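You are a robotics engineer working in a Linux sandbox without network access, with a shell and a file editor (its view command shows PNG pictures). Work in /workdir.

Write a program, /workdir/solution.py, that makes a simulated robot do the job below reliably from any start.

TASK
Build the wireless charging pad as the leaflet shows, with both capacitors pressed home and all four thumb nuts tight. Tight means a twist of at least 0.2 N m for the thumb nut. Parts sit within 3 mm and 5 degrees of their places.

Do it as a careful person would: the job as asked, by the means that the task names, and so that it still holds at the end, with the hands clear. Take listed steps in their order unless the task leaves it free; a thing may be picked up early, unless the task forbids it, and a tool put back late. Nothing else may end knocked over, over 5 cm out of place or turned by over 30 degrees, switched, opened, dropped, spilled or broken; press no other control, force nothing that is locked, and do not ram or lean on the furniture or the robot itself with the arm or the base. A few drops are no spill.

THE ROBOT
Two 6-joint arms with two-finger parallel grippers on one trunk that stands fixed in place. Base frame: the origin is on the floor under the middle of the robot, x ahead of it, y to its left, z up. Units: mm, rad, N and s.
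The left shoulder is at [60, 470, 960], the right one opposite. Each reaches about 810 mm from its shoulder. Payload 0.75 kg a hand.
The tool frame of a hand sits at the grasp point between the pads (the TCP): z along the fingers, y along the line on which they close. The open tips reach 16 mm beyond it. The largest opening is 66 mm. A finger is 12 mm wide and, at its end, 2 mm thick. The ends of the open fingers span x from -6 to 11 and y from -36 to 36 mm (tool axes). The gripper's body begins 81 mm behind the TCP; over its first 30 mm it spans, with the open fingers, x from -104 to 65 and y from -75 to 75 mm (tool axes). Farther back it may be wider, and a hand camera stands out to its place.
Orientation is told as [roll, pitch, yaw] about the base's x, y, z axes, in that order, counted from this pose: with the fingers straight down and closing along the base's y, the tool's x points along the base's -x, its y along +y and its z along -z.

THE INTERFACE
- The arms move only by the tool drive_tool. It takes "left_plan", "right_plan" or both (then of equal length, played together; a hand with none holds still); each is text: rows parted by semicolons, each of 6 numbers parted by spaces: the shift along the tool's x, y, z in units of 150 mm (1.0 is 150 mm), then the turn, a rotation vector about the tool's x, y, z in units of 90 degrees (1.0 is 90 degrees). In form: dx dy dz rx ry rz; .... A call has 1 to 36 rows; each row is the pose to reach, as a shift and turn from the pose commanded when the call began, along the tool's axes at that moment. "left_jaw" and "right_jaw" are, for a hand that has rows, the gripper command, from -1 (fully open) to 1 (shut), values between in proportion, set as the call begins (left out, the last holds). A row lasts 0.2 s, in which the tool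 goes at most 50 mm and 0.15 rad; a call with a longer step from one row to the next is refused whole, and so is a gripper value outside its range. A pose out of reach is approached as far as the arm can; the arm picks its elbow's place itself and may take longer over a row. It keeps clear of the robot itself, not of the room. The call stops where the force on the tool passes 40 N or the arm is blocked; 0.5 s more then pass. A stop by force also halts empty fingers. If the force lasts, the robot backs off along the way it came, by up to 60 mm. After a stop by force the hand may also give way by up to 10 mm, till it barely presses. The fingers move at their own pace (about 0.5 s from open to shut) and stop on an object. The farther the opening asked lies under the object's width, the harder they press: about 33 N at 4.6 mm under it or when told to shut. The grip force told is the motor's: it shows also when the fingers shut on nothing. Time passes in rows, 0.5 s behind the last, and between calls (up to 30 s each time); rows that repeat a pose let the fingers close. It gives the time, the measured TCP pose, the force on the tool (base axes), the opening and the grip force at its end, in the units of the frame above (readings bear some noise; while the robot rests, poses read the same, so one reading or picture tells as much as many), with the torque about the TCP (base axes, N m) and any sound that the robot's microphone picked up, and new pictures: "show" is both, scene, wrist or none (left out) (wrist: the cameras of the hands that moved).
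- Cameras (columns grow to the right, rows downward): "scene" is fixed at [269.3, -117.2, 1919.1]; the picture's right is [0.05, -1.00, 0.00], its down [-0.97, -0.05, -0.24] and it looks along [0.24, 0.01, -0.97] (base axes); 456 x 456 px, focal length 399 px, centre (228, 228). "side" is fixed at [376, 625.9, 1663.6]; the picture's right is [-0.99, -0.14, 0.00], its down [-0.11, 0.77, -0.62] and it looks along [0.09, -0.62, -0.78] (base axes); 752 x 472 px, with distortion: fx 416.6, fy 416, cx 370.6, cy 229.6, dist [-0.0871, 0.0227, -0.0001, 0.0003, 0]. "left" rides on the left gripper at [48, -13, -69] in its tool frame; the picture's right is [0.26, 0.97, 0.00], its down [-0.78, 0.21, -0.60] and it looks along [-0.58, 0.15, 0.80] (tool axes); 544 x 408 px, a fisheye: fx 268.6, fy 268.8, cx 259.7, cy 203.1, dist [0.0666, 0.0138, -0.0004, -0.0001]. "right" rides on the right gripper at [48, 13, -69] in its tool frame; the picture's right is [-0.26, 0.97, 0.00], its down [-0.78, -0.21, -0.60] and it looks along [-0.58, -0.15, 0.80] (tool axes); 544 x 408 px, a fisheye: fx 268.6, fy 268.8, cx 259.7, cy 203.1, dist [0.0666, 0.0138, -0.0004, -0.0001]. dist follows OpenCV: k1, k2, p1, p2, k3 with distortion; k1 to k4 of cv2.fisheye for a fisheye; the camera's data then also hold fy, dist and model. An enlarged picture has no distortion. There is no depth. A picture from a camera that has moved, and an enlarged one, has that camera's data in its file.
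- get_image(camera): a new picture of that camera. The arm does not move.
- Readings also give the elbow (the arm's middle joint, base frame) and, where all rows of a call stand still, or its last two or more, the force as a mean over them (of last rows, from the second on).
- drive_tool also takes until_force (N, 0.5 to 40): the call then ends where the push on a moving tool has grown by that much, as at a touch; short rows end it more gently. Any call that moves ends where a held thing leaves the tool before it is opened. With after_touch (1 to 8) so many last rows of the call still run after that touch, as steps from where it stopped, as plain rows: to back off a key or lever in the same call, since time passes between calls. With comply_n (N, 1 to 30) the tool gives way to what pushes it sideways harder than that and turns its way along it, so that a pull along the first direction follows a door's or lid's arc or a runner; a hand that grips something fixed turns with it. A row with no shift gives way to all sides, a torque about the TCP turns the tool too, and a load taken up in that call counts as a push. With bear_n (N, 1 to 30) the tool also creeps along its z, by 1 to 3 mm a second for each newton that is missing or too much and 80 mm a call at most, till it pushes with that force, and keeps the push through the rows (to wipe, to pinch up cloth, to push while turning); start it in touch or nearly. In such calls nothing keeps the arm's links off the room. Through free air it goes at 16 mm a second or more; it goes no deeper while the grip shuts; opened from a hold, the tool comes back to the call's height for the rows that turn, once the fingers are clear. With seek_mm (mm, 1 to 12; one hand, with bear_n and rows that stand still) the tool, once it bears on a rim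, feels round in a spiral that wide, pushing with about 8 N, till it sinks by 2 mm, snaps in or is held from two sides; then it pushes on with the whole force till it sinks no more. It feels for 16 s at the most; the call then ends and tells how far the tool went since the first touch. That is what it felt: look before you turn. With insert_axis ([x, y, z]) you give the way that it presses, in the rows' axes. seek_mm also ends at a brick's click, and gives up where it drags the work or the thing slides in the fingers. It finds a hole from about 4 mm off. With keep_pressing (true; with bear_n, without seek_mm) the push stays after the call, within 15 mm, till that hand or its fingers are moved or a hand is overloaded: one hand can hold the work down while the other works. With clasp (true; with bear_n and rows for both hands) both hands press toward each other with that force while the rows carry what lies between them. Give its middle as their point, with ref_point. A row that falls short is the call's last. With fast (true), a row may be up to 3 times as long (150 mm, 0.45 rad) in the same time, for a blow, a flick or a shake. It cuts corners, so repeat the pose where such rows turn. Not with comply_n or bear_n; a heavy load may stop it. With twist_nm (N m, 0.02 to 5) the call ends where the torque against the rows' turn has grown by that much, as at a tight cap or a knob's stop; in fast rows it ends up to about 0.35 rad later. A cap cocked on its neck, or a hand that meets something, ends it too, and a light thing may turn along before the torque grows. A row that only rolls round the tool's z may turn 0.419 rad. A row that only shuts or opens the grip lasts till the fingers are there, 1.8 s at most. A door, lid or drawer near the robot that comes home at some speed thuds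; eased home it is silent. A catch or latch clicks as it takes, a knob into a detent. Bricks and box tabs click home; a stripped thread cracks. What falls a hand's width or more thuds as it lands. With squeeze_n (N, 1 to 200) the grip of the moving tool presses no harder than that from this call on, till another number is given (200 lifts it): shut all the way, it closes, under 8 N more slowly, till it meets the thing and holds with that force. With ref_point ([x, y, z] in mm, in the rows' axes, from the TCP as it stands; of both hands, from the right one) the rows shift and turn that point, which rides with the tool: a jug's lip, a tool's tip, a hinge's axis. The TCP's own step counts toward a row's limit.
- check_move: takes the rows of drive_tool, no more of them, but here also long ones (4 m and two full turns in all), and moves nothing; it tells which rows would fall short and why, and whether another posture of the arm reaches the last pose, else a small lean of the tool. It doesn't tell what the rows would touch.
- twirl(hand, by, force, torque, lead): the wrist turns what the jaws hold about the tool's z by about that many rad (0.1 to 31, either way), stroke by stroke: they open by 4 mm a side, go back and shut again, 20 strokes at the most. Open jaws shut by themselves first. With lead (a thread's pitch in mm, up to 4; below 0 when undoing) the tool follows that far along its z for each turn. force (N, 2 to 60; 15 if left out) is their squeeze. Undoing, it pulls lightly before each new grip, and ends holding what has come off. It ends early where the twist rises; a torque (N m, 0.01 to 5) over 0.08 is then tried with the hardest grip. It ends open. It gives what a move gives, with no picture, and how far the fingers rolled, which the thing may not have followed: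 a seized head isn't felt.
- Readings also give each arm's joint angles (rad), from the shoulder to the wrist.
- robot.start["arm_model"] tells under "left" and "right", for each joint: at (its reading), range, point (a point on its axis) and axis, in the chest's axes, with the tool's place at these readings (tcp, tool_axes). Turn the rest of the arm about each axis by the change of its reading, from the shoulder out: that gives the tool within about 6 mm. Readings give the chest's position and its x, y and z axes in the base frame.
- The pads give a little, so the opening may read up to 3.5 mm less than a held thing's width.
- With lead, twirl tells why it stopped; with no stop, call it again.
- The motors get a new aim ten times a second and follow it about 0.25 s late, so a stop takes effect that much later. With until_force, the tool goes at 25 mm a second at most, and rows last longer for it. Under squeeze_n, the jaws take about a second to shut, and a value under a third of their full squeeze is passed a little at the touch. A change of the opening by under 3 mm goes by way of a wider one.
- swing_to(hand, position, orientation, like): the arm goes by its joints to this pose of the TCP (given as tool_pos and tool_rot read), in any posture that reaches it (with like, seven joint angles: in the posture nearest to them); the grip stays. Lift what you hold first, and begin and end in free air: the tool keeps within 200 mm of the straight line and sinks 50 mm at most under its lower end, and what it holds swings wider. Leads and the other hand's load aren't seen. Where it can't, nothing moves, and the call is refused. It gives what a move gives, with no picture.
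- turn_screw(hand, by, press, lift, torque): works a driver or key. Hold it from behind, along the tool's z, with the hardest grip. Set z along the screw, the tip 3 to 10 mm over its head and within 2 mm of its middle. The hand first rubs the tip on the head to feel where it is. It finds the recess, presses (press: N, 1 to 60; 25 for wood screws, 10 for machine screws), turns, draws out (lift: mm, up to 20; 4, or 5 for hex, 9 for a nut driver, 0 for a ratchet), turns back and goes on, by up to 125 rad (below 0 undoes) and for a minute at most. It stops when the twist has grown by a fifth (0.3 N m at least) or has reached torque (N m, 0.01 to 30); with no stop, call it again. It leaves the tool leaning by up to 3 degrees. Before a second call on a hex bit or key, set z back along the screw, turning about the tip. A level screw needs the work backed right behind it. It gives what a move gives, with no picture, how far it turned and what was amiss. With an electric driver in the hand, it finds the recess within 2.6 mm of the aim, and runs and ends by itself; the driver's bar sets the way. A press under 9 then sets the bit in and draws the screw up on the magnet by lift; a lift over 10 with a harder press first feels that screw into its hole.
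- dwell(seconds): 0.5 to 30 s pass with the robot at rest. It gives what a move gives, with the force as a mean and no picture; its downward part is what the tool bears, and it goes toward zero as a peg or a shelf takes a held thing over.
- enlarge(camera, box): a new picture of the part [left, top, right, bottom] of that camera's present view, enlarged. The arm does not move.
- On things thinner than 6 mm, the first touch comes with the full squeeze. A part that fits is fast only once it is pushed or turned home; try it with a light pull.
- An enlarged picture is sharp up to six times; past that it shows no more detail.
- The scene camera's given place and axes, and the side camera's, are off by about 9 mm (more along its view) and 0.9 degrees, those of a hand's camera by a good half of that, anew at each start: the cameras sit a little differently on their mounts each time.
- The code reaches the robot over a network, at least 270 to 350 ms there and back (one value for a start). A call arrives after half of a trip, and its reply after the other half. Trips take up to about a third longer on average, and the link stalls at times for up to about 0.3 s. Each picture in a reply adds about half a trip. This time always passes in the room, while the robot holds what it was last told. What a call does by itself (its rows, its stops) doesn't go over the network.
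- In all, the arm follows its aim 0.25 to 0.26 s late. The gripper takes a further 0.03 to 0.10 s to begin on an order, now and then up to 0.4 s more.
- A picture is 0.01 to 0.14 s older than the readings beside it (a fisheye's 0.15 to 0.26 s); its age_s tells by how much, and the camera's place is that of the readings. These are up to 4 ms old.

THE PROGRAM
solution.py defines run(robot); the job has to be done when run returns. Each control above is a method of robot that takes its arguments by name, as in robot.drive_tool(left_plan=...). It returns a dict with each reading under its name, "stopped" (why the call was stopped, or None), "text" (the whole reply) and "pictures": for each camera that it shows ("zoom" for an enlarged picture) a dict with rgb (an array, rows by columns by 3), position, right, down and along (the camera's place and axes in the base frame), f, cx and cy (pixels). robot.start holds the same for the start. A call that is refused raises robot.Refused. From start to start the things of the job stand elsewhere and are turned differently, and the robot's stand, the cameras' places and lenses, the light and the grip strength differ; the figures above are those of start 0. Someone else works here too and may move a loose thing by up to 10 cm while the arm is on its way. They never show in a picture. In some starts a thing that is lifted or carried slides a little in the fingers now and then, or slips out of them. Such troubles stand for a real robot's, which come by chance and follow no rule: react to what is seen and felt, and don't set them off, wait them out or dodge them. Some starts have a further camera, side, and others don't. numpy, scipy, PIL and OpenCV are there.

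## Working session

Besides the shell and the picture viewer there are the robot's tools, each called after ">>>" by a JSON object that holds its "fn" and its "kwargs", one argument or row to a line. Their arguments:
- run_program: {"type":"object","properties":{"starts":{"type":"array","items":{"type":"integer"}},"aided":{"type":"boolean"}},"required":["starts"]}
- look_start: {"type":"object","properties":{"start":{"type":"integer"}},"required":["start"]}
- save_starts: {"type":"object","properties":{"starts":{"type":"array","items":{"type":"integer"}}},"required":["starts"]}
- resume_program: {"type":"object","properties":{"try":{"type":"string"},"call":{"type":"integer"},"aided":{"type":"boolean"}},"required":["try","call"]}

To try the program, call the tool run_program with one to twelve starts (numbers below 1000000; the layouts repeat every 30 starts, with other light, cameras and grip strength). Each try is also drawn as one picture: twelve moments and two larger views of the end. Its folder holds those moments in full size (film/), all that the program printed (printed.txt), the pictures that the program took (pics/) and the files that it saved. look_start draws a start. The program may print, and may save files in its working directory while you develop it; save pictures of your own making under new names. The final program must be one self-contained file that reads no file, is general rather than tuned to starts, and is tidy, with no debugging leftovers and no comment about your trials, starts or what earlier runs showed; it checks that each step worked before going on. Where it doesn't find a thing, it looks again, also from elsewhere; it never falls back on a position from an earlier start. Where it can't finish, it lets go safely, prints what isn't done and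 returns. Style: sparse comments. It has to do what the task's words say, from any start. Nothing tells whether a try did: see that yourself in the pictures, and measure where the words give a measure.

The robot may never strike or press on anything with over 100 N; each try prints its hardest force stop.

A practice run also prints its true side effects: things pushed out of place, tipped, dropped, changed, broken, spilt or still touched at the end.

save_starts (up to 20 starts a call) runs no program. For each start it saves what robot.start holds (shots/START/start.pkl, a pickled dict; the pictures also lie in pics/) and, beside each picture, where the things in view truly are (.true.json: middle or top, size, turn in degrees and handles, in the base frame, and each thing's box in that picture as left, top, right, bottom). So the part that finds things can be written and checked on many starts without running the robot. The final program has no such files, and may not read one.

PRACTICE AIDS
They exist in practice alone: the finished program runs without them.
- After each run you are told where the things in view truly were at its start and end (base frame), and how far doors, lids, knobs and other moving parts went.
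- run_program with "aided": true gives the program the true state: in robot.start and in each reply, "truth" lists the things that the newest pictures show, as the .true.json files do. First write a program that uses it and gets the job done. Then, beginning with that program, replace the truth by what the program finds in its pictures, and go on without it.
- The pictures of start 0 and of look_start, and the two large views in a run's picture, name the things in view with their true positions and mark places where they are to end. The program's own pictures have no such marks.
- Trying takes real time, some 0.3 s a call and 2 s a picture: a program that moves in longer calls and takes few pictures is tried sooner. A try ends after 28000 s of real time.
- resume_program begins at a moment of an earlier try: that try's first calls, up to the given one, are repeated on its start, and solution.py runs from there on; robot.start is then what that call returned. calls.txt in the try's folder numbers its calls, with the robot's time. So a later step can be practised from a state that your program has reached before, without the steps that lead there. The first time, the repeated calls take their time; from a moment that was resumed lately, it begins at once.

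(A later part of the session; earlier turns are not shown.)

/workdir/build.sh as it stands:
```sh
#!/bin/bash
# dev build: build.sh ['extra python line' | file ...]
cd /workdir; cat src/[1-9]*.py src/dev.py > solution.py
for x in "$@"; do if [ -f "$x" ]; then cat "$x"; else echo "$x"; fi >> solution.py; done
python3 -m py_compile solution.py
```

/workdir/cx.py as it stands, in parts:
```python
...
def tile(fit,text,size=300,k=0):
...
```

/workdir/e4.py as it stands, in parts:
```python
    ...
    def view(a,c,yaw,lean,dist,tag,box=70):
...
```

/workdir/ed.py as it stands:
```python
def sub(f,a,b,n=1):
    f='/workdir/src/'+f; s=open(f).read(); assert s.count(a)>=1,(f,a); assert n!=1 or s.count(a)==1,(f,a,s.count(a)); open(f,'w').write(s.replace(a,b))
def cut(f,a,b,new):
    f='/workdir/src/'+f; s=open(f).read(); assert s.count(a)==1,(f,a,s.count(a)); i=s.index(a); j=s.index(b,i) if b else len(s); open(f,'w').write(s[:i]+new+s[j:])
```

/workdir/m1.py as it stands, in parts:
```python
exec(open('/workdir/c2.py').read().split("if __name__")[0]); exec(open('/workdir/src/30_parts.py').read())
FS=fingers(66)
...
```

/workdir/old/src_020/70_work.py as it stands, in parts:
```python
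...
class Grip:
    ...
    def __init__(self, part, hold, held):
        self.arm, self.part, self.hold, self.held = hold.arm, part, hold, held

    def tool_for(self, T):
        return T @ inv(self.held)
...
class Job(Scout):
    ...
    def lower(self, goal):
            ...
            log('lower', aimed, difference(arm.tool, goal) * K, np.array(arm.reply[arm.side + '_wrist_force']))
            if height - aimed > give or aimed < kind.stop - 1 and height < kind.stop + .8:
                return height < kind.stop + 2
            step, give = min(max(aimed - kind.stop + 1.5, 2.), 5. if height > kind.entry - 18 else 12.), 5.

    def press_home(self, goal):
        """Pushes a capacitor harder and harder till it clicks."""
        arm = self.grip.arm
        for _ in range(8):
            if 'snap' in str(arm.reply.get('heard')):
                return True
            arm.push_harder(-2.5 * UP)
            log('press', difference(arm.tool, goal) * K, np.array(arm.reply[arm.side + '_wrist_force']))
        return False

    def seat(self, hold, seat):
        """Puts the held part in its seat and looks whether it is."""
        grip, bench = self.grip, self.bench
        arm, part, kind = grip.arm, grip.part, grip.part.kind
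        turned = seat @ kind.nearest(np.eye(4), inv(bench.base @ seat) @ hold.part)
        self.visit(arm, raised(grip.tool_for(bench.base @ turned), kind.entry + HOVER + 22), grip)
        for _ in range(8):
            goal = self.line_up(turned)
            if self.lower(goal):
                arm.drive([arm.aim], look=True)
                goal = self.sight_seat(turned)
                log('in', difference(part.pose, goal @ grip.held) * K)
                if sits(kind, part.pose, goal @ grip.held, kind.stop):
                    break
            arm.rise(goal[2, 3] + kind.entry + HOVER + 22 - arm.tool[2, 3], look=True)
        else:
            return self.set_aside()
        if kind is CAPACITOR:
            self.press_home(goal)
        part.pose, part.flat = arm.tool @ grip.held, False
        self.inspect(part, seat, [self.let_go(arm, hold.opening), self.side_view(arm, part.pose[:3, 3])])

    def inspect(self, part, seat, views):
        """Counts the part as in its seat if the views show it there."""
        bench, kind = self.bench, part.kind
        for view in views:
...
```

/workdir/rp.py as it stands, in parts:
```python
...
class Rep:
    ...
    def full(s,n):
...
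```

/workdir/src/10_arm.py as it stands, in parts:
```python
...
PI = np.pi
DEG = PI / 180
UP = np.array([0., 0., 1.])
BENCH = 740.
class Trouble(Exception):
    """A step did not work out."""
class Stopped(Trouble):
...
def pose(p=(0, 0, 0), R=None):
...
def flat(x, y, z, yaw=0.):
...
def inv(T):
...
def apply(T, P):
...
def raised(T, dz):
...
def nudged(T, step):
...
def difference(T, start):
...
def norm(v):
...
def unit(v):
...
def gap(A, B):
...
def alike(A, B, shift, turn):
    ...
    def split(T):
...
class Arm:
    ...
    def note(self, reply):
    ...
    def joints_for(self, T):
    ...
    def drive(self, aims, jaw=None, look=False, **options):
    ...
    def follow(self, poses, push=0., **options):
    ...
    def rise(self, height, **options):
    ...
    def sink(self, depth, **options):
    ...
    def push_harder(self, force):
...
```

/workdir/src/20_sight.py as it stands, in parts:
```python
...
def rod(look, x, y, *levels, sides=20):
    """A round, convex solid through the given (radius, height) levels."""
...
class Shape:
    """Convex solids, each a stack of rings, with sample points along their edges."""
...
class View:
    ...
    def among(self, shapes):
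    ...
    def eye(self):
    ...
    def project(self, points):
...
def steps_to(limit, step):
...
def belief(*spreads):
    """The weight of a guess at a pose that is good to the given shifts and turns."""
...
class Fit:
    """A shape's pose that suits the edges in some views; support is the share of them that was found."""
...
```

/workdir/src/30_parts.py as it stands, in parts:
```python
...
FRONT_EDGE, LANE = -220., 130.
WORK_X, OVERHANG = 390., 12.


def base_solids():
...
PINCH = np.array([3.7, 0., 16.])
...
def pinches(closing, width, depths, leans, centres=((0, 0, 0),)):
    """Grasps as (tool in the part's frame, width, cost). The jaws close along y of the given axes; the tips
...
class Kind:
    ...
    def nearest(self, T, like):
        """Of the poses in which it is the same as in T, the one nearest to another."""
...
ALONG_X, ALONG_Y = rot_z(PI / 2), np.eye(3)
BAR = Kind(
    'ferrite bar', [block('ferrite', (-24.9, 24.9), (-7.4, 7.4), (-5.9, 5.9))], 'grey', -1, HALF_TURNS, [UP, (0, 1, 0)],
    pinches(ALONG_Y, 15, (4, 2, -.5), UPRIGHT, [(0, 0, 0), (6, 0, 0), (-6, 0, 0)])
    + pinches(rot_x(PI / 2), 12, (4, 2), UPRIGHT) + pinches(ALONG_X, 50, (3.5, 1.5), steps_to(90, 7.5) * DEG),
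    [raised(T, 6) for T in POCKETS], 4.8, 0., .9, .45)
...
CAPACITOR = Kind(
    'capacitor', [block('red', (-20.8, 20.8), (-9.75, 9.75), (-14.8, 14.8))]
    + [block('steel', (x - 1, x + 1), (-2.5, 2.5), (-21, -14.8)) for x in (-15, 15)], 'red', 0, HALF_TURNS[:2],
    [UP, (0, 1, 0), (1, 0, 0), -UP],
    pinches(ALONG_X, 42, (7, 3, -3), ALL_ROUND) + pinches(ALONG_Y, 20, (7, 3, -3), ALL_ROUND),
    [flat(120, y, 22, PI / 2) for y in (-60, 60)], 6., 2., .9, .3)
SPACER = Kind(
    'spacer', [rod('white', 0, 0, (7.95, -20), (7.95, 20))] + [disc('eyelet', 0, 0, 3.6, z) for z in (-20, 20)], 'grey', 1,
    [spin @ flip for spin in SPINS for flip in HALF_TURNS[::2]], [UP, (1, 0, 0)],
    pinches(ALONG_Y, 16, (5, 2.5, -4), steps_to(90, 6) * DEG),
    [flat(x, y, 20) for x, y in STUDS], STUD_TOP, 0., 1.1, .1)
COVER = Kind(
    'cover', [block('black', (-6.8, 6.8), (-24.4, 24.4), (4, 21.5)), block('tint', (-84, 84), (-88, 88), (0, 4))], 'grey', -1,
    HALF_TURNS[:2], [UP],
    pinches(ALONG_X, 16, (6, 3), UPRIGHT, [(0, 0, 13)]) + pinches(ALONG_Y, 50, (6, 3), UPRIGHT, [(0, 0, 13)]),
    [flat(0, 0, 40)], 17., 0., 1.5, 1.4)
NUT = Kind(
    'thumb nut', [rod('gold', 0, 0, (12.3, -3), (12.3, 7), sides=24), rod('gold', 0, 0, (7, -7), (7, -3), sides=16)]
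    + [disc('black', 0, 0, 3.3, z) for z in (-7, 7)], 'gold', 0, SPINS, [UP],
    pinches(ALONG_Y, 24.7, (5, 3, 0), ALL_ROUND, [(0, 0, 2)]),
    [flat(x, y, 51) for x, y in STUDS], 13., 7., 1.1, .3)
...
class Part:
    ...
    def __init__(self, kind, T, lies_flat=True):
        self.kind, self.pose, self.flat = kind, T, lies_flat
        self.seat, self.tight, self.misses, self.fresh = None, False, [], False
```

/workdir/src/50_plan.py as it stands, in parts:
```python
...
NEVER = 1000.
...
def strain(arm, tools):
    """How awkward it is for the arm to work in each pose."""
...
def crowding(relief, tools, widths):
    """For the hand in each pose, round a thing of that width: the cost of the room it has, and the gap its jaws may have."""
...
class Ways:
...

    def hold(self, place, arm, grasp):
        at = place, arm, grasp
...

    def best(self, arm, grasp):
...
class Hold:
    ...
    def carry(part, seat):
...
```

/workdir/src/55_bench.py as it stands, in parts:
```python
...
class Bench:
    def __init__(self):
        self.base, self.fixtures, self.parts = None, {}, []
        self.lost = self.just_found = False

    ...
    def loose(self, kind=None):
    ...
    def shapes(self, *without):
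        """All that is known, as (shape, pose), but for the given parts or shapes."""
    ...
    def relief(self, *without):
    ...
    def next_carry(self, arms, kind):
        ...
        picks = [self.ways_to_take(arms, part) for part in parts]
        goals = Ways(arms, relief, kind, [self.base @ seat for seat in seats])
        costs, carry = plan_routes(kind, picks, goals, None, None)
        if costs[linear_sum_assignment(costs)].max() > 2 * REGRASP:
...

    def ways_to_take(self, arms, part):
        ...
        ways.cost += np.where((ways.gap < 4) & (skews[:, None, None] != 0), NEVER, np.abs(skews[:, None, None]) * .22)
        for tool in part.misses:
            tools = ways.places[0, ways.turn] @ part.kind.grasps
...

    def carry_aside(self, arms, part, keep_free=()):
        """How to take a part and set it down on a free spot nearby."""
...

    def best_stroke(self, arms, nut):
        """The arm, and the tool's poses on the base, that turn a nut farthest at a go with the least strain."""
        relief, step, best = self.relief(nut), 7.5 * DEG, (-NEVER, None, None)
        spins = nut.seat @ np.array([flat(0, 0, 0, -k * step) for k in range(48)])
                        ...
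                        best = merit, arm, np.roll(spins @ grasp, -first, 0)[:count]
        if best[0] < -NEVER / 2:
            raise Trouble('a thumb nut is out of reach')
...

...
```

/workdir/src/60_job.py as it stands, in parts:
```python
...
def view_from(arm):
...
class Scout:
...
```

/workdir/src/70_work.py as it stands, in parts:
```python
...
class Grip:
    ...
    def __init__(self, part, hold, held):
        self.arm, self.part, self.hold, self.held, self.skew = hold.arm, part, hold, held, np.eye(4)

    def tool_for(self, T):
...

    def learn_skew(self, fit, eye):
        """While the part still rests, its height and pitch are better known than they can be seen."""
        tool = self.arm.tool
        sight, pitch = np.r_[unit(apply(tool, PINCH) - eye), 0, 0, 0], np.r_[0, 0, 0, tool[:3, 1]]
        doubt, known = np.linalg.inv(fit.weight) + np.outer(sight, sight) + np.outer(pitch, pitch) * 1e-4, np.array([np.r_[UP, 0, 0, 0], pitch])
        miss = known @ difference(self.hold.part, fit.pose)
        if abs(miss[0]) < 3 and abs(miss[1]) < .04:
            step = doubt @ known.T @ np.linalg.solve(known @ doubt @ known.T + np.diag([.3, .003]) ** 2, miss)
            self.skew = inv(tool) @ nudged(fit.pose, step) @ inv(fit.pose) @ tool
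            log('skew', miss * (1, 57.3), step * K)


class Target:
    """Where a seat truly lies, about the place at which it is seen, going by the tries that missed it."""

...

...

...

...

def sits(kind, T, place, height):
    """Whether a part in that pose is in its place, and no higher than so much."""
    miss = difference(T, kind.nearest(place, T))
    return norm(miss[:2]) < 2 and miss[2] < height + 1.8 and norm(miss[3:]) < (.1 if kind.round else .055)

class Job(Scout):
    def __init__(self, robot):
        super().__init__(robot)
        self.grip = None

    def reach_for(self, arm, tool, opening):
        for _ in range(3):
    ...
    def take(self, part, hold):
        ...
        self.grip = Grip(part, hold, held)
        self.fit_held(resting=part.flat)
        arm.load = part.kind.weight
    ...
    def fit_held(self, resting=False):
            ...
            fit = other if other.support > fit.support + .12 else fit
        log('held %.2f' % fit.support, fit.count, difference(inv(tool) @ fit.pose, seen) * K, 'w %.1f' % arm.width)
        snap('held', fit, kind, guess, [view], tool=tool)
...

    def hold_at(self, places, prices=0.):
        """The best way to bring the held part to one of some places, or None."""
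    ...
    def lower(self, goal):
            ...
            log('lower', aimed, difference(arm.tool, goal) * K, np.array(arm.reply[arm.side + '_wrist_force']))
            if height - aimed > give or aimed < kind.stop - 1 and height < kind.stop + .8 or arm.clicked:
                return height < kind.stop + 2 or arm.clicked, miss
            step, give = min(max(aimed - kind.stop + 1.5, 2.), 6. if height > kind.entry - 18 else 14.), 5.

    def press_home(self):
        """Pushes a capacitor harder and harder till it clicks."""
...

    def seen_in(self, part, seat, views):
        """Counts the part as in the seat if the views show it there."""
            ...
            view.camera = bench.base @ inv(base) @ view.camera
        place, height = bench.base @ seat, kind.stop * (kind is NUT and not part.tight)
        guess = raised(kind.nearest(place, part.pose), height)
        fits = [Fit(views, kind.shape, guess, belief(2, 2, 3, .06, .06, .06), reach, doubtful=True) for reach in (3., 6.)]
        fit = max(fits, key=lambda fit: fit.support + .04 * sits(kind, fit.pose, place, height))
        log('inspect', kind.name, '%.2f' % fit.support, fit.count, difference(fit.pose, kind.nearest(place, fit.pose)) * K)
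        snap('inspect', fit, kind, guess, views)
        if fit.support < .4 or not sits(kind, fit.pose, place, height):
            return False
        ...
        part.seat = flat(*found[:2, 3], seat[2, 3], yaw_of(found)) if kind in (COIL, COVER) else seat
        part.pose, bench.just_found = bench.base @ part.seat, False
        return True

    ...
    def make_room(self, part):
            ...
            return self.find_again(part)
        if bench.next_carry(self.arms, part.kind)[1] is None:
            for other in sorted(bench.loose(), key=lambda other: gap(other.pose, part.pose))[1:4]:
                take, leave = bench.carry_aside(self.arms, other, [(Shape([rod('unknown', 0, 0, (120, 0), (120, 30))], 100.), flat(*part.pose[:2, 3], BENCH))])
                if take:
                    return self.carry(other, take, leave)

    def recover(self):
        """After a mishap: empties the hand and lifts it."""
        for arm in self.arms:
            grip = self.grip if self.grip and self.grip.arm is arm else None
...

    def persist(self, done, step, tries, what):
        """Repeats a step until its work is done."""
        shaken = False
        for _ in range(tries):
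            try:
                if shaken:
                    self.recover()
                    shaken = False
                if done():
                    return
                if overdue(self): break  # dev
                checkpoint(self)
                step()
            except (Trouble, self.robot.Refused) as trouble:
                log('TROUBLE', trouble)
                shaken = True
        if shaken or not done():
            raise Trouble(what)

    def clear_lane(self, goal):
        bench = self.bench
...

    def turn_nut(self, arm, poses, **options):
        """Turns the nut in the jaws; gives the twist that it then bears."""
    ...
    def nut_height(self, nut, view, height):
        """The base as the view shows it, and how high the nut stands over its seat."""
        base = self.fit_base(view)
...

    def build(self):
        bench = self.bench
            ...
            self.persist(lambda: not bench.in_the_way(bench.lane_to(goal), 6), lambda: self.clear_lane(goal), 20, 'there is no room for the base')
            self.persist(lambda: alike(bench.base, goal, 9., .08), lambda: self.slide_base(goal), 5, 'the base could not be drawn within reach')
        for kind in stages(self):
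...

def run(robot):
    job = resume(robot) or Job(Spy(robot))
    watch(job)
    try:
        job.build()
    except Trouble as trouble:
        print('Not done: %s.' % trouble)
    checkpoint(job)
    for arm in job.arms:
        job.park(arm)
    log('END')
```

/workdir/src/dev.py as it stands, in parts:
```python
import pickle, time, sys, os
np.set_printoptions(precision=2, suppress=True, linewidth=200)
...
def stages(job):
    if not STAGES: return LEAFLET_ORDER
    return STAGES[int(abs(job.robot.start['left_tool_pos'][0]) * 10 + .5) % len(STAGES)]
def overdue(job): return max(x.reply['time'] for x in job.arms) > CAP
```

```bash
cd /workdir && cp -r src old/src_022 && cat > /tmp/e.py <<'E'
from ed import *
W='70_work.py'
cut(W,"    def learn_skew(self, fit, eye):","class Target:",'''    def learn_skew(self, fit, eye):
        """While the part still rests, its height and pitch are better known than they can be seen."""
        tool, spread = self.arm.tool, np.array([.3, .003] if self.part.flat else [.6, .012])
        sight, pitch = np.r_[unit(apply(tool, PINCH) - eye), 0, 0, 0], np.r_[0, 0, 0, tool[:3, 1]]
        doubt = np.linalg.inv(fit.weight) + np.outer(sight, sight) + np.outer(pitch, pitch) * 1e-4
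        known = np.array([np.r_[UP, 0, 0, 0], pitch])
        miss = known @ difference(self.hold.part, fit.pose)
        if abs(miss[0]) < 3 and abs(miss[1]) < .04:
            step = doubt @ known.T @ np.linalg.solve(known @ doubt @ known.T + np.diag(spread ** 2), miss)
            self.skew = inv(tool) @ nudged(fit.pose, step) @ inv(fit.pose) @ tool
            log('skew', miss * (1, 57.3), step * K)


''')
sub(W,"self.fit_held(resting=part.flat)","self.fit_held(resting=True)")
cut(W,"        log('held %.2f'","    def hold_at(",'''        still = Fit([view], kind.shape, guess, prior * 400, 3., doubtful=True)
        shift = np.linalg.norm(view.project(apply(fit.pose, kind.shape.points)) - view.project(apply(guess, kind.shape.points)), axis=1)
        changed = resting or not grip.seen or np.mean(shift ** 2) > 1.2 and fit.support > still.support + .12
        log('held %.2f/%.2f' % (fit.support, still.support), fit.count, 'px %.1f' % np.mean(shift ** 2) ** .5, 'NEW' if changed else '', difference(inv(tool) @ fit.pose, seen) * K, 'w %.1f' % arm.width)
        snap('held', fit, kind, guess, [view], tool=tool)
        if changed and fit.support > .35:
            if resting:
                grip.learn_skew(fit, view.eye)
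            grip.held, grip.seen = grip.skew @ inv(tool) @ fit.pose, True
            part.pose = tool @ grip.held

''')
sub(W,"""        self.arm, self.part, self.hold, self.held, self.skew = hold.arm, part, hold, held, np.eye(4)
""","""        self.arm, self.part, self.hold, self.held = hold.arm, part, hold, held
        self.skew, self.seen = np.eye(4), False
""")
cut(W,"    def press_home(self):","    def seen_in(",'''    def press_home(self, goal):
        """As lower, for a capacitor: pushes it harder and harder till it clicks."""
        arm = self.grip.arm
        arm.sink(arm.tool[2, 3] - goal[2, 3] - 3.5)
        miss = difference(arm.tool, goal)
        for _ in range(7):
            log('press', difference(arm.tool, goal) * K, np.array(arm.reply[arm.side + '_wrist_force']))
            if not arm.clicked:
                arm.push_harder(-2.5 * UP)
        return arm.clicked or arm.tool[2, 3] - goal[2, 3] < 2, miss

    def seat(self, hold, seat):
        """Puts the held part in its seat and looks whether it is."""
        grip, bench = self.grip, self.bench
        arm, part, kind = grip.arm, grip.part, grip.part.kind
        turned, target = seat @ kind.nearest(np.eye(4), inv(bench.base @ seat) @ hold.part), Target(kind.slack)
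        self.visit(arm, raised(grip.tool_for(bench.base @ turned), kind.entry + HOVER + 25), grip)
        arm.clicked = False
        for _ in range(6):
            goal = self.line_up(turned, target.best())
            entered, miss = self.press_home(goal) if kind is CAPACITOR else self.lower(goal)
            if entered and not arm.clicked:
                arm.drive([arm.aim], look=True)
                goal = self.sight_seat(turned)
                log('in', difference(part.pose, goal @ grip.held) * K)
                entered = sits(kind, part.pose, goal @ grip.held, kind.stop, 3.5)
            if entered:
                part.pose, part.flat = arm.tool @ grip.held, False
                return self.inspect(part, seat, self.let_go(arm, hold.opening))
            target.missed_at(miss)
            arm.rise(goal[2, 3] + kind.entry + HOVER + 18 - arm.tool[2, 3], look=True)
        bench.misses.append(goal)
        self.set_aside()

''')
sub(W,"def sits(kind, T, place, height):","def sits(kind, T, place, height, within=2.):")
sub(W,"return norm(miss[:2]) < 2 and","return norm(miss[:2]) < within and")
sub(W,"aimed < kind.stop - 1 and height < kind.stop + .8 or arm.clicked:\n                return height < kind.stop + 2 or arm.clicked, miss","aimed < kind.stop - 1 and height < kind.stop + .8:\n                return height < kind.stop + 2, miss")
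sub('30_parts.py',"for y in (-60, 60)], 6., 2., .9, .3)","for y in (-60, 60)], 6., 0., .9, .3)")
sub('30_parts.py',"self.seat, self.tight, self.misses, self.fresh = None, False, [], False","self.seat, self.height, self.tight, self.misses, self.fresh = None, 0., False, [], False")
sub(W,"        part.pose, bench.just_found = bench.base @ part.seat, False\n","        part.pose, part.height, bench.just_found = bench.base @ part.seat, found[2, 3] - seat[2, 3], False\n")
# shunning
sub('50_plan.py',"    def hold(self, place, arm, grasp):",'''    def shun(self, tools):
        """Makes the ways dearer that are like those of some failed tries."""
        own = self.places[np.arange(len(self.places))[:, None, None], self.turn] @ self.grasps
        for tool in tools:
            self.cost += 1.5 * (np.abs(own - tool) < (.2, .2, .2, 20)).all((-1, -2))
        return self

    def hold(self, place, arm, grasp):''')
B='55_bench.py'
cut(B,"        for tool in part.misses:","    def carry_aside(","        return ways.shun(part.misses)\n\n")
sub(B,"for seat in seats])\n","for seat in seats]).shun(self.misses)\n")
sub(B,"self.base, self.fixtures, self.parts = None, {}, []","self.base, self.fixtures, self.parts, self.misses = None, {}, [], []")
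cut(W,"        if bench.next_carry(self.arms, part.kind)[1] is None:","    def recover(",'''        if bench.next_carry(self.arms, part.kind)[1] is None:
            near = [(Shape([rod('unknown', 0, 0, (120, 0), (120, 30))], 100.), flat(*part.pose[:2, 3], BENCH))]
            for other in sorted(bench.loose(), key=lambda other: gap(other.pose, part.pose))[1:4]:
                take, leave = bench.carry_aside(self.arms, other, near)
                if take and gap(other.pose, part.pose) < 90 + other.kind.shape.radius:
                    return self.carry(other, take, leave)
            raise Trouble('a %s is out of reach' % part.kind.name)

''')
cut(W,"    def persist(self","    def clear_lane(",'''    def persist(self, done, step, tries, what):
        """Repeats a step until its work is done."""
        for left in range(tries, -1, -1):
            try:
                if self.shaken:
                    self.recover()
                    self.shaken = False
                if done():
                    return
                if overdue(self): break  # dev
                checkpoint(self)
                if left:
                    step()
            except (Trouble, self.robot.Refused, ValueError, np.linalg.LinAlgError) as trouble:
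                log('TROUBLE', trouble if isinstance(trouble, Trouble) else traceback.format_exc())
                self.shaken = True
        raise Trouble(what)

''')
sub(W,"        self.grip = None\n\n    def reach_for","        self.grip, self.shaken = None, False\n\n    def reach_for")
sub(W,"lambda: alike(bench.base, goal, 9., .08)","lambda: gap(bench.base, goal) < 12")
sub('dev.py',"import pickle, time, sys, os","import pickle, time, sys, os, traceback")
E
python3 /tmp/e.py; grep -n "Stopped\|STAND\|2.42" src/*.py | cut -c1-140; grep -n "TROUBLE" runs/021_start{2,7}/out.txt; ./o.sh 21 7 325 348
```

```text
src/10_arm.py:21:class Stopped(Trouble):
src/10_arm.py:314:                raise Stopped(self.reply['stopped'])
src/30_parts.py:63:STAND = Shape([block('unknown', (0, 176), (-700, 700), (BENCH, 838))], 100.)
src/50_plan.py:43:    can = ((q[..., 2] > .45) & (q[..., 2] < 2.42) & (np.abs(q[..., 3]) < 1.6) & (q[..., 4] > .45) & (q[..., 4] < 2.05)
src/55_bench.py:44:        return self.relief(BACKDROP, STAND, *[part for part in self.parts if part.seat is None or part.kind is not COVER]
src/60_job.py:147:        bench.base, bench.fixtures = fixtures.pop(BASE), {**fixtures, BACKDROP: fixtures[TABLE], STAND: np.eye(4)}
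src/60_job.py:156:        views, relief = [view.among(bench.shapes()) for view in views], bench.relief(BACKDROP, STAND, *bench.loose())
src/dev.py:75:    return {'BASE': BASE, 'T0': TRAYS[0], 'T1': TRAYS[1], 'TABLE': TABLE, 'FLOOR': FLOOR, 'BACKDROP': BACKDROP, 'HANDLE': HAND
runs/021_start2/out.txt:468:360 t1071 TROUBLE the left arm was stopped: stopped in row 30 (left hand): the held thing left the tool; the commanded pose is now the measured one
runs/021_start7/out.txt:513:329 t1053 TROUBLE the right arm was stopped: stopped in row 24 (right hand): the held thing left the tool; the commanded pose is now the measured one
runs/021_start7/out.txt:520:336 t1074 TROUBLE the right arm was stopped: stopped in row 17 (right hand): the held thing left the tool; the commanded pose is now the measured one
runs/021_start7/out.txt:527:343 t1093 TROUBLE the right arm was stopped: stopped in row 19 (right hand): the held thing left the tool; the commanded pose is now the measured one
325 turned [-2.0 -1.4 .1 -.6 .3 .3] lag [-6.4 -36.6 -3.0 1.4 -10.3 6.7] M [-14.0 8.0 8.0] F [7.2 7.6 -.4] twist 08 w 24.0 g 8
326 back 11 [-.8 1.9 -.1 0 .1 0]
327 turned [-2.4 -1.3 .2 -.6 .5 .5] lag [-5.9 -36.1 -3.6 -1.3 -11.2 11.0] M [-23.0 12.0 11.0] F [5.1 6.8 1.5] twist .11 w 24.0 g 7
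328 back 12 [-1.3 .7 -1.1 0 0 0]
328 base .68 700 [-.6 -1.0 .3 .2 0 -.5]
328 nut .72 204 [0 0 -.1 0 0 0]
329 TROUBLE the right arm was stopped: stopped in row 24 (right hand): the held thing left the tool; the commanded pose is now the measured one
332 tighten right 25 lean 0
333 base .67 700 [-1.7 -4.2 0 .1 -.1 -2.7]
333 nut .28 203 [0 0 7.4 0 0 0]
334 home r 1 [0 -.5 .5 .2 -.1 0] bias [.1 -1.5 5.5 1.7 -2.4 -.9] q2 .84
335 reached [-.4 .2 -.3 .2 0 -.1]
336 TROUBLE the right arm was stopped: stopped in row 17 (right hand): the held thing left the tool; the commanded pose is now the measured one
339 tighten right 25 lean 0
340 base .72 700 [.3 -1.3 .2 0 -.1 -.4]
340 nut .25 201 [0 0 6.9 0 0 0]
341 home r 1 [.9 .5 -.2 .1 0 .2] bias [.5 -2.4 6.9 1.3 -2.1 .7] q2 .82
342 reached [-.4 -.6 .1 .1 0 0]
343 TROUBLE the right arm was stopped: stopped in row 19 (right hand): the held thing left the tool; the commanded pose is now the measured one
346 tighten right 25 lean 0
347 base .65 700 [-3.3 -4.3 .4 0 -.1 -3.1]
347 nut .29 199 [0 0 5.9 0 0 0]
348 home r 1 [-1.4 -.6 -.4 .1 0 -.1] bias [.4 -.5 4.8 .6 0 -.1] q2 .92
```

```bash
cd /workdir && cat > /tmp/e.py <<'E'
from ed import *
W='70_work.py'
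cut(W,"    def turn_nut(self","    def build(self):",'''    def sight_nut(self, nut, view):
        """The base as the view shows it. Also corrects the height of the nut over its seat."""
        base = self.fit_base(view)
        seat, view, prior = base @ nut.seat, view.among(self.bench.shapes(nut)), belief(.05, .05, 3, .002, .002, .002)
        fit = Fit([view], NUT.shape, raised(seat, nut.height), prior, 5., doubtful=True)
        if fit.support < .6:
            fit = max((Fit([view], NUT.shape, raised(seat, z), prior, 5., doubtful=True) for z in (0, 3, 6)), key=lambda fit: fit.support)
        log('nut %.2f' % fit.support, fit.count, 'seen %.2f expected %.2f' % (fit.pose[2, 3] - seat[2, 3], nut.height))
        snap('nut', fit, NUT, seat, [view])
        if fit.support > .5:
            nut.height += .4 * (fit.pose[2, 3] - seat[2, 3] - nut.height)
        return base

    def clinch(self, nut, arm, poses):
        """Turns the nut with the hardest grip, on past where the twist has risen, so that the jaws slip. Gives the poses gone through."""
        self.close_on(arm, NUT_WIDTH)
        twists, high, k = [0.], [], 0
        while k < len(poses) - 1 and not nut.tight:
            ahead = poses[k + 1:k + (2 if max(twists[-2:]) > .17 else 3)]
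            arm.follow(ahead)
            k += len(ahead)
            twists.append(np.dot(arm.reply[arm.side + '_moment'], arm.tool[:3, 2]) / arm.tool[2, 2])
            high += [k] * int(twists[-1] > .22)
            nut.tight = len(high) > 2 and k > high[0] + 5
        log('clinch', k, *['%d' % (100 * v) for v in twists[1:]], 'tight' * nut.tight, 'g %.0f' % arm.reply[arm.side + '_grip_force'], difference(arm.tool, poses[k]) * K)
        return poses[:k + 1]

    def tighten(self, nut):
        """Runs a nut down with a light grip, stroke by stroke, and clinches it."""
        arm, stroke = self.bench.best_stroke(self.arms, nut)
        pace, opening = 2 if stroke[0][2, 2] < -.99 else 1, NUT_WIDTH + 14
        log('tighten', arm.side, len(stroke), 'lean %.0f' % (np.arccos(min(-stroke[0][2, 2], 1)) / DEG))
        base = self.sight_nut(nut, self.visit(arm, raised(self.bench.base @ stroke[0], LOOK_HEIGHT), jaw=66.))
        self.reach_for(arm, base @ stroke[0], opening)
        for _ in range(4 + 8 * STEPS_A_TURN // len(stroke)):
            poses = [raised(T, -2 * PITCH * k / STEPS_A_TURN) for k, T in enumerate(base @ stroke)]
            if nut.height > .5:
                poses = poses[:int((nut.height - .25) / PITCH * STEPS_A_TURN)]
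                arm.follow(poses[:1] * 3 + poses[::pace] + poses[-1:], jaw=NUT_WIDTH - 2.6, fast=True)
                log('spun', len(poses), difference(arm.tool, poses[-1]) * K, 'g %.0f' % arm.reply[arm.side + '_grip_force'])
            else:
                poses = self.clinch(nut, arm, poses)
            nut.height = max(nut.height - PITCH * (len(poses) - 1) / STEPS_A_TURN, 0.)
            if nut.tight:
                break
            arm.follow(poses[-1:] * 2 + poses[::-1 - pace] + poses[:1], jaw=opening, fast=True, look=True)
            base = self.sight_nut(nut, view_from(arm))
        clinched, nut.tight = nut.tight, False
        self.sight_nut(nut, self.let_go(arm, opening))
        nut.tight = clinched and nut.height < .6
        probe(self, nut)  # dev

''')
B='55_bench.py'
cut(B,"        relief, step, best = self.relief(nut)","        if best[0] < -NEVER / 2:",'''        relief, best = self.relief(nut), (-NEVER, None, None)
        spins = nut.seat @ np.array([flat(0, 0, 0, -2 * PI * k / STEPS_A_TURN) for k in range(STEPS_A_TURN)])
        for lean in steps_to(42, 3) * DEG:
            grasp = pinches(ALONG_Y, NUT_WIDTH, (4.5 - 3 * abs(lean),), [lean], [(0, 0, 2)])[0][0]
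            tools = self.base @ spins @ grasp
            room = crowding(relief, tools, np.full(len(tools), NUT_WIDTH + 4))[0]
            for arm in arms:
                costs = np.tile(strain(arm, tools) + room, 2)
                for first, count in itertools.product(range(len(tools)), range(10, 42)):
                    merit = 4 * np.log(count) - costs[first:first + count].max() - 3 * abs(lean)
                    if merit > best[0]:
                        best = merit, arm, np.roll(spins @ grasp, -first, 0)[:count]
''')
P='30_parts.py'
sub(P,"WORK_X, OVERHANG = 390., 12.\n","WORK_X, OVERHANG = 390., 12.\nNUT_WIDTH, PITCH, STEPS_A_TURN = 24.7, 1., 48\n")
sub(P,"pinches(ALONG_Y, 24.7,","pinches(ALONG_Y, NUT_WIDTH,")
sub(W,"place, height = bench.base @ seat, kind.stop * (kind is NUT and not part.tight)\n        guess = raised(kind.nearest(place, part.pose), height)","place = bench.base @ seat\n        guess = raised(kind.nearest(place, part.pose), kind.stop)")
sub(W,"sits(kind, fit.pose, place, height))","sits(kind, fit.pose, place))")
sub(W,"not sits(kind, fit.pose, place, height):","not sits(kind, fit.pose, place):")
sub(W,"goal @ grip.held, kind.stop, 3.5)","goal @ grip.held, 3.5)")
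cut(W,"def sits(","    miss = difference(T, kind.nearest",'''def sits(kind, T, place, within=2.):
    """Whether a part in that pose is in its place, as far as it slides freely."""
''')
sub(W,"miss[2] < height + 1.8","miss[2] < kind.stop + 1.8")
cut(W,"def run(robot):",None,'''def run(robot):
    job = resume(robot) or Job(Spy(robot))
    watch(job)
    try:
        job.build()
    except Trouble as trouble:
        print('Not done: %s.' % trouble)
    checkpoint(job)
    job.withdraw()
    log('END')
''')
sub(W,"\n\ndef run(robot):",'''
    def withdraw(self):
        """Leaves the hands empty and clear of the work."""
        for _ in range(3):
            try:
                self.recover()
                for arm in self.arms:
                    self.park(arm)
                return
            except (Trouble, self.robot.Refused) as trouble:
                log('TROUBLE', trouble)
                self.bench.lost = False
        print('Not done: the hands could not be withdrawn.')


def run(robot):''')
open('src/dev.py','a').write("def probe(job, nut): pass\n")
E
python3 /tmp/e.py; python3 lint.py | tail -2; sed -n '/def recover/,/def persist/p' src/70_work.py
```

```text
never used: ['LAST', '_', 'load_log', 'persistent_id', 'persistent_load', 'pic_of', 'run', 't0', 'tag']
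unknown attrs: ['__dict__']
    def recover(self):
        """After a mishap: empties the hand and lifts it."""
        for arm in self.arms:
            grip = self.grip if self.grip and self.grip.arm is arm else None
            holding = grip and not grip.lost()
            if grip and not holding:
                self.grip, arm.load = None, 0.
            if not arm.parked:
                if not holding:
                    arm.set_jaws(min(arm.width + 10, 66.))
                arm.rise(70 if arm.tool[2, 3] < BENCH + 170 else 0)
            if not arm.synced:
                arm.sync()
            if holding:
                self.set_aside()
            elif grip:
                grip.part.pose = arm.tool @ grip.held
                self.find_again(grip.part)
        if self.bench.lost:
            self.find_base_again()

    def persist(self, done, step, tries, what):
```

```bash
cd /workdir && cat > /tmp/e.py <<'E'
from ed import *
W='70_work.py'
sub(W,'"""The base as the view shows it. Also corrects the height of the nut over its seat."""','"""The base as the view shows it, and how high the nut stands over its seat."""')
sub(W,"""        if fit.support > .5:
            nut.height += .4 * (fit.pose[2, 3] - seat[2, 3] - nut.height)
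        return base
""","""        height = fit.pose[2, 3] - seat[2, 3] if fit.support > .5 else nut.height
        nut.height += min(.4 * (height - nut.height), .2)
        return base, height
""")
sub(W,"base = self.sight_nut(nut, self.visit(","base, _ = self.sight_nut(nut, self.visit(")
sub(W,"base = self.sight_nut(nut, view_from(arm))","base, _ = self.sight_nut(nut, view_from(arm))")
sub(W,"""                poses = poses[:int((nut.height - .25) / PITCH * STEPS_A_TURN)]
""","""                poses = poses[:int((nut.height - .25) / PITCH * STEPS_A_TURN)]
                nut.height -= PITCH * (len(poses) - 1) / STEPS_A_TURN
""")
sub(W,"""                poses = self.clinch(nut, arm, poses)
            nut.height = max(nut.height - PITCH * (len(poses) - 1) / STEPS_A_TURN, 0.)
""","""                poses, nut.height = self.clinch(nut, arm, poses), 0.
""")
sub(W,"""        self.sight_nut(nut, self.let_go(arm, opening))
        nut.tight = clinched and nut.height < .6
""","""        nut.tight = self.sight_nut(nut, self.let_go(arm, opening))[1] < 1.5 and clinched
""")
sub(W,"""                self.recover()
                for arm in self.arms:
                    self.park(arm)""","""                if self.shaken:
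                    self.recover()
                for arm in self.arms:
                    self.park(arm)""")
sub(W,"                self.bench.lost = False\n","                self.shaken, self.bench.lost = True, False\n")
sub('dev.py',"    return STAGES[int(abs(job.robot.start['left_tool_pos'][0]) * 10 + .5) % len(STAGES)]","    return STAGES(int(os.getcwd().split('start')[-1]))")
E
python3 /tmp/e.py
cat > x13.py <<'E'
def probe(job, nut):
    if not nut.tight: return
    bench = job.bench
    arm, stroke = bench.best_stroke(job.arms, nut)
    def go():
        base, _ = job.sight_nut(nut, job.visit(arm, raised(bench.base @ stroke[0], LOOK_HEIGHT), jaw=66.))
        job.reach_for(arm, base @ stroke[0], NUT_WIDTH + 14)
        job.close_on(arm, NUT_WIDTH)
        return list(base @ stroke)
    for twist in (.2, .26, .32, .4):
        poses = go(); q = arm.q[5]
        try:
            arm.follow(poses[1:9], twist_nm=twist)
            log('PROBE', twist, 'no stop', np.array(arm.reply[arm.side + '_moment']) * 100)
            job.let_go(arm, NUT_WIDTH + 14)
            break
        except Stopped as e:
            log('PROBE', twist, 'turned %.0f' % ((arm.q[5] - q) / DEG), e, np.array(arm.reply[arm.side + '_moment']) * 100)
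            job.recover()
    if stroke[0][2, 2] < -.998 and getattr(job, 'twirls', 0) < 2:
        job.twirls = getattr(job, 'twirls', 0) + 1
        go()
        r = job.robot.twirl(hand=arm.side, by=1., lead=1., torque=[.3, .22][job.twirls % 2]); arm.note(r)
        log('TWIRL', [.3, .22][job.twirls % 2], r['stopped'], [l for l in r['text'].split('\n') if not l.startswith(('left', 'right', 'chest', 'time'))])
        arm.aim, arm.synced = arm.read.copy(), False
        job.recover()
STAGES = lambda s: [SPACER, COVER, NUT] if s in (0, 2, 7, 16) else [CAPACITOR]
CAP = 1700
E
./build.sh x13.py; python3 lint.py | tail -2
```

```text
never used: ['LAST', '_', 'load_log', 'persistent_id', 'persistent_load', 'pic_of', 'run', 't0', 'tag']
unknown attrs: ['__dict__']
```

```bash
cd /workdir && cat > /tmp/a.py <<'E'
exec(open('cx.py').read())
class R:
    Refused=KeyError
    def __init__(s,run): s.start=load_log(f'runs/{run}/log.pkl')[0]['r']; s.start['pictures']={}; s.n=0
def state(run,n=None):
    fs=sorted(glob.glob(f'runs/{run}/snaps/state*.pkl')); f=fs[-1] if n is None else [f for f in fs if int(f[-8:-4])<=n][-1]
    return restore(Job(R(run)),f)
E
cp /tmp/a.py st.py; cat > /tmp/b.py <<'E'
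exec(open('st.py').read())
j=state('021_start0')
for p in j.bench.parts:
    if p.kind is NUT and p.seat is not None:
        t=time.time(); a,s=j.bench.best_stroke(j.arms,p); print(a.side,len(s),np.arccos(min(1,-s[0][2,2]))/DEG,time.time()-t, a.joints_for(j.bench.base@s)[[0,-1]])
j=state('021_start3',60)
t=time.time(); part,take,leave,seat=j.bench.next_carry(j.arms,BAR); print(show(take),show(leave),time.time()-t)
j.bench.misses+= [leave.tool]*2; part.misses.append(take.tool)
part,take,leave,seat=j.bench.next_carry(j.arms,BAR); print(show(take),show(leave))
E
OMP_NUM_THREADS=1 python3 /tmp/b.py
```

```text
Traceback (most recent call last):
  File "/tmp/b.py", line 2, in <module>
    j=state('021_start0')
  File "<string>", line 7, in state
  File "<string>", line 1748, in __init__
  File "<string>", line 1531, in __init__
  File "<string>", line 241, in __init__
AttributeError: 'Arm' object has no attribute 'told_mount'
```

```bash
cd /workdir && sed -i "s/s.start\['pictures'\]={}; //" st.py && OMP_NUM_THREADS=1 python3 /tmp/b.py
```

```text
left 41 0.0 0.35910844802856445 [[-0.89 -0.6   0.99 -0.06  1.16 -2.62]
 [-0.89 -0.6   0.99 -0.06  1.16  2.6 ]]
left 14 29.99999999999999 0.3329946994781494 [[-0.85 -0.4   0.7   0.45  1.01 -1.24]
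 [-0.58 -0.4   0.71 -0.57  1.01  1.17]]
right 41 0.0 0.3368499279022217 [[ 0.87 -0.73  1.25 -0.04  1.   -2.55]
 [ 0.87 -0.73  1.25 -0.04  1.    2.68]]
right 18 18.000000000000007 0.33399200439453125 [[ 0.59 -0.42  0.68  0.28  1.17 -1.36]
 [ 0.78 -0.44  0.72 -0.35  1.14  1.26]]
l(388,309,751 t0) w15 l6 q1.91 g9 l(351,5,757 t0) w15 l6 q0.99 g9 0.6487338542938232
l(504,389,746 t0) w15 l6 q1.54 g9 l(393,26,757 t0) w15 l6 q0.93 g9
```

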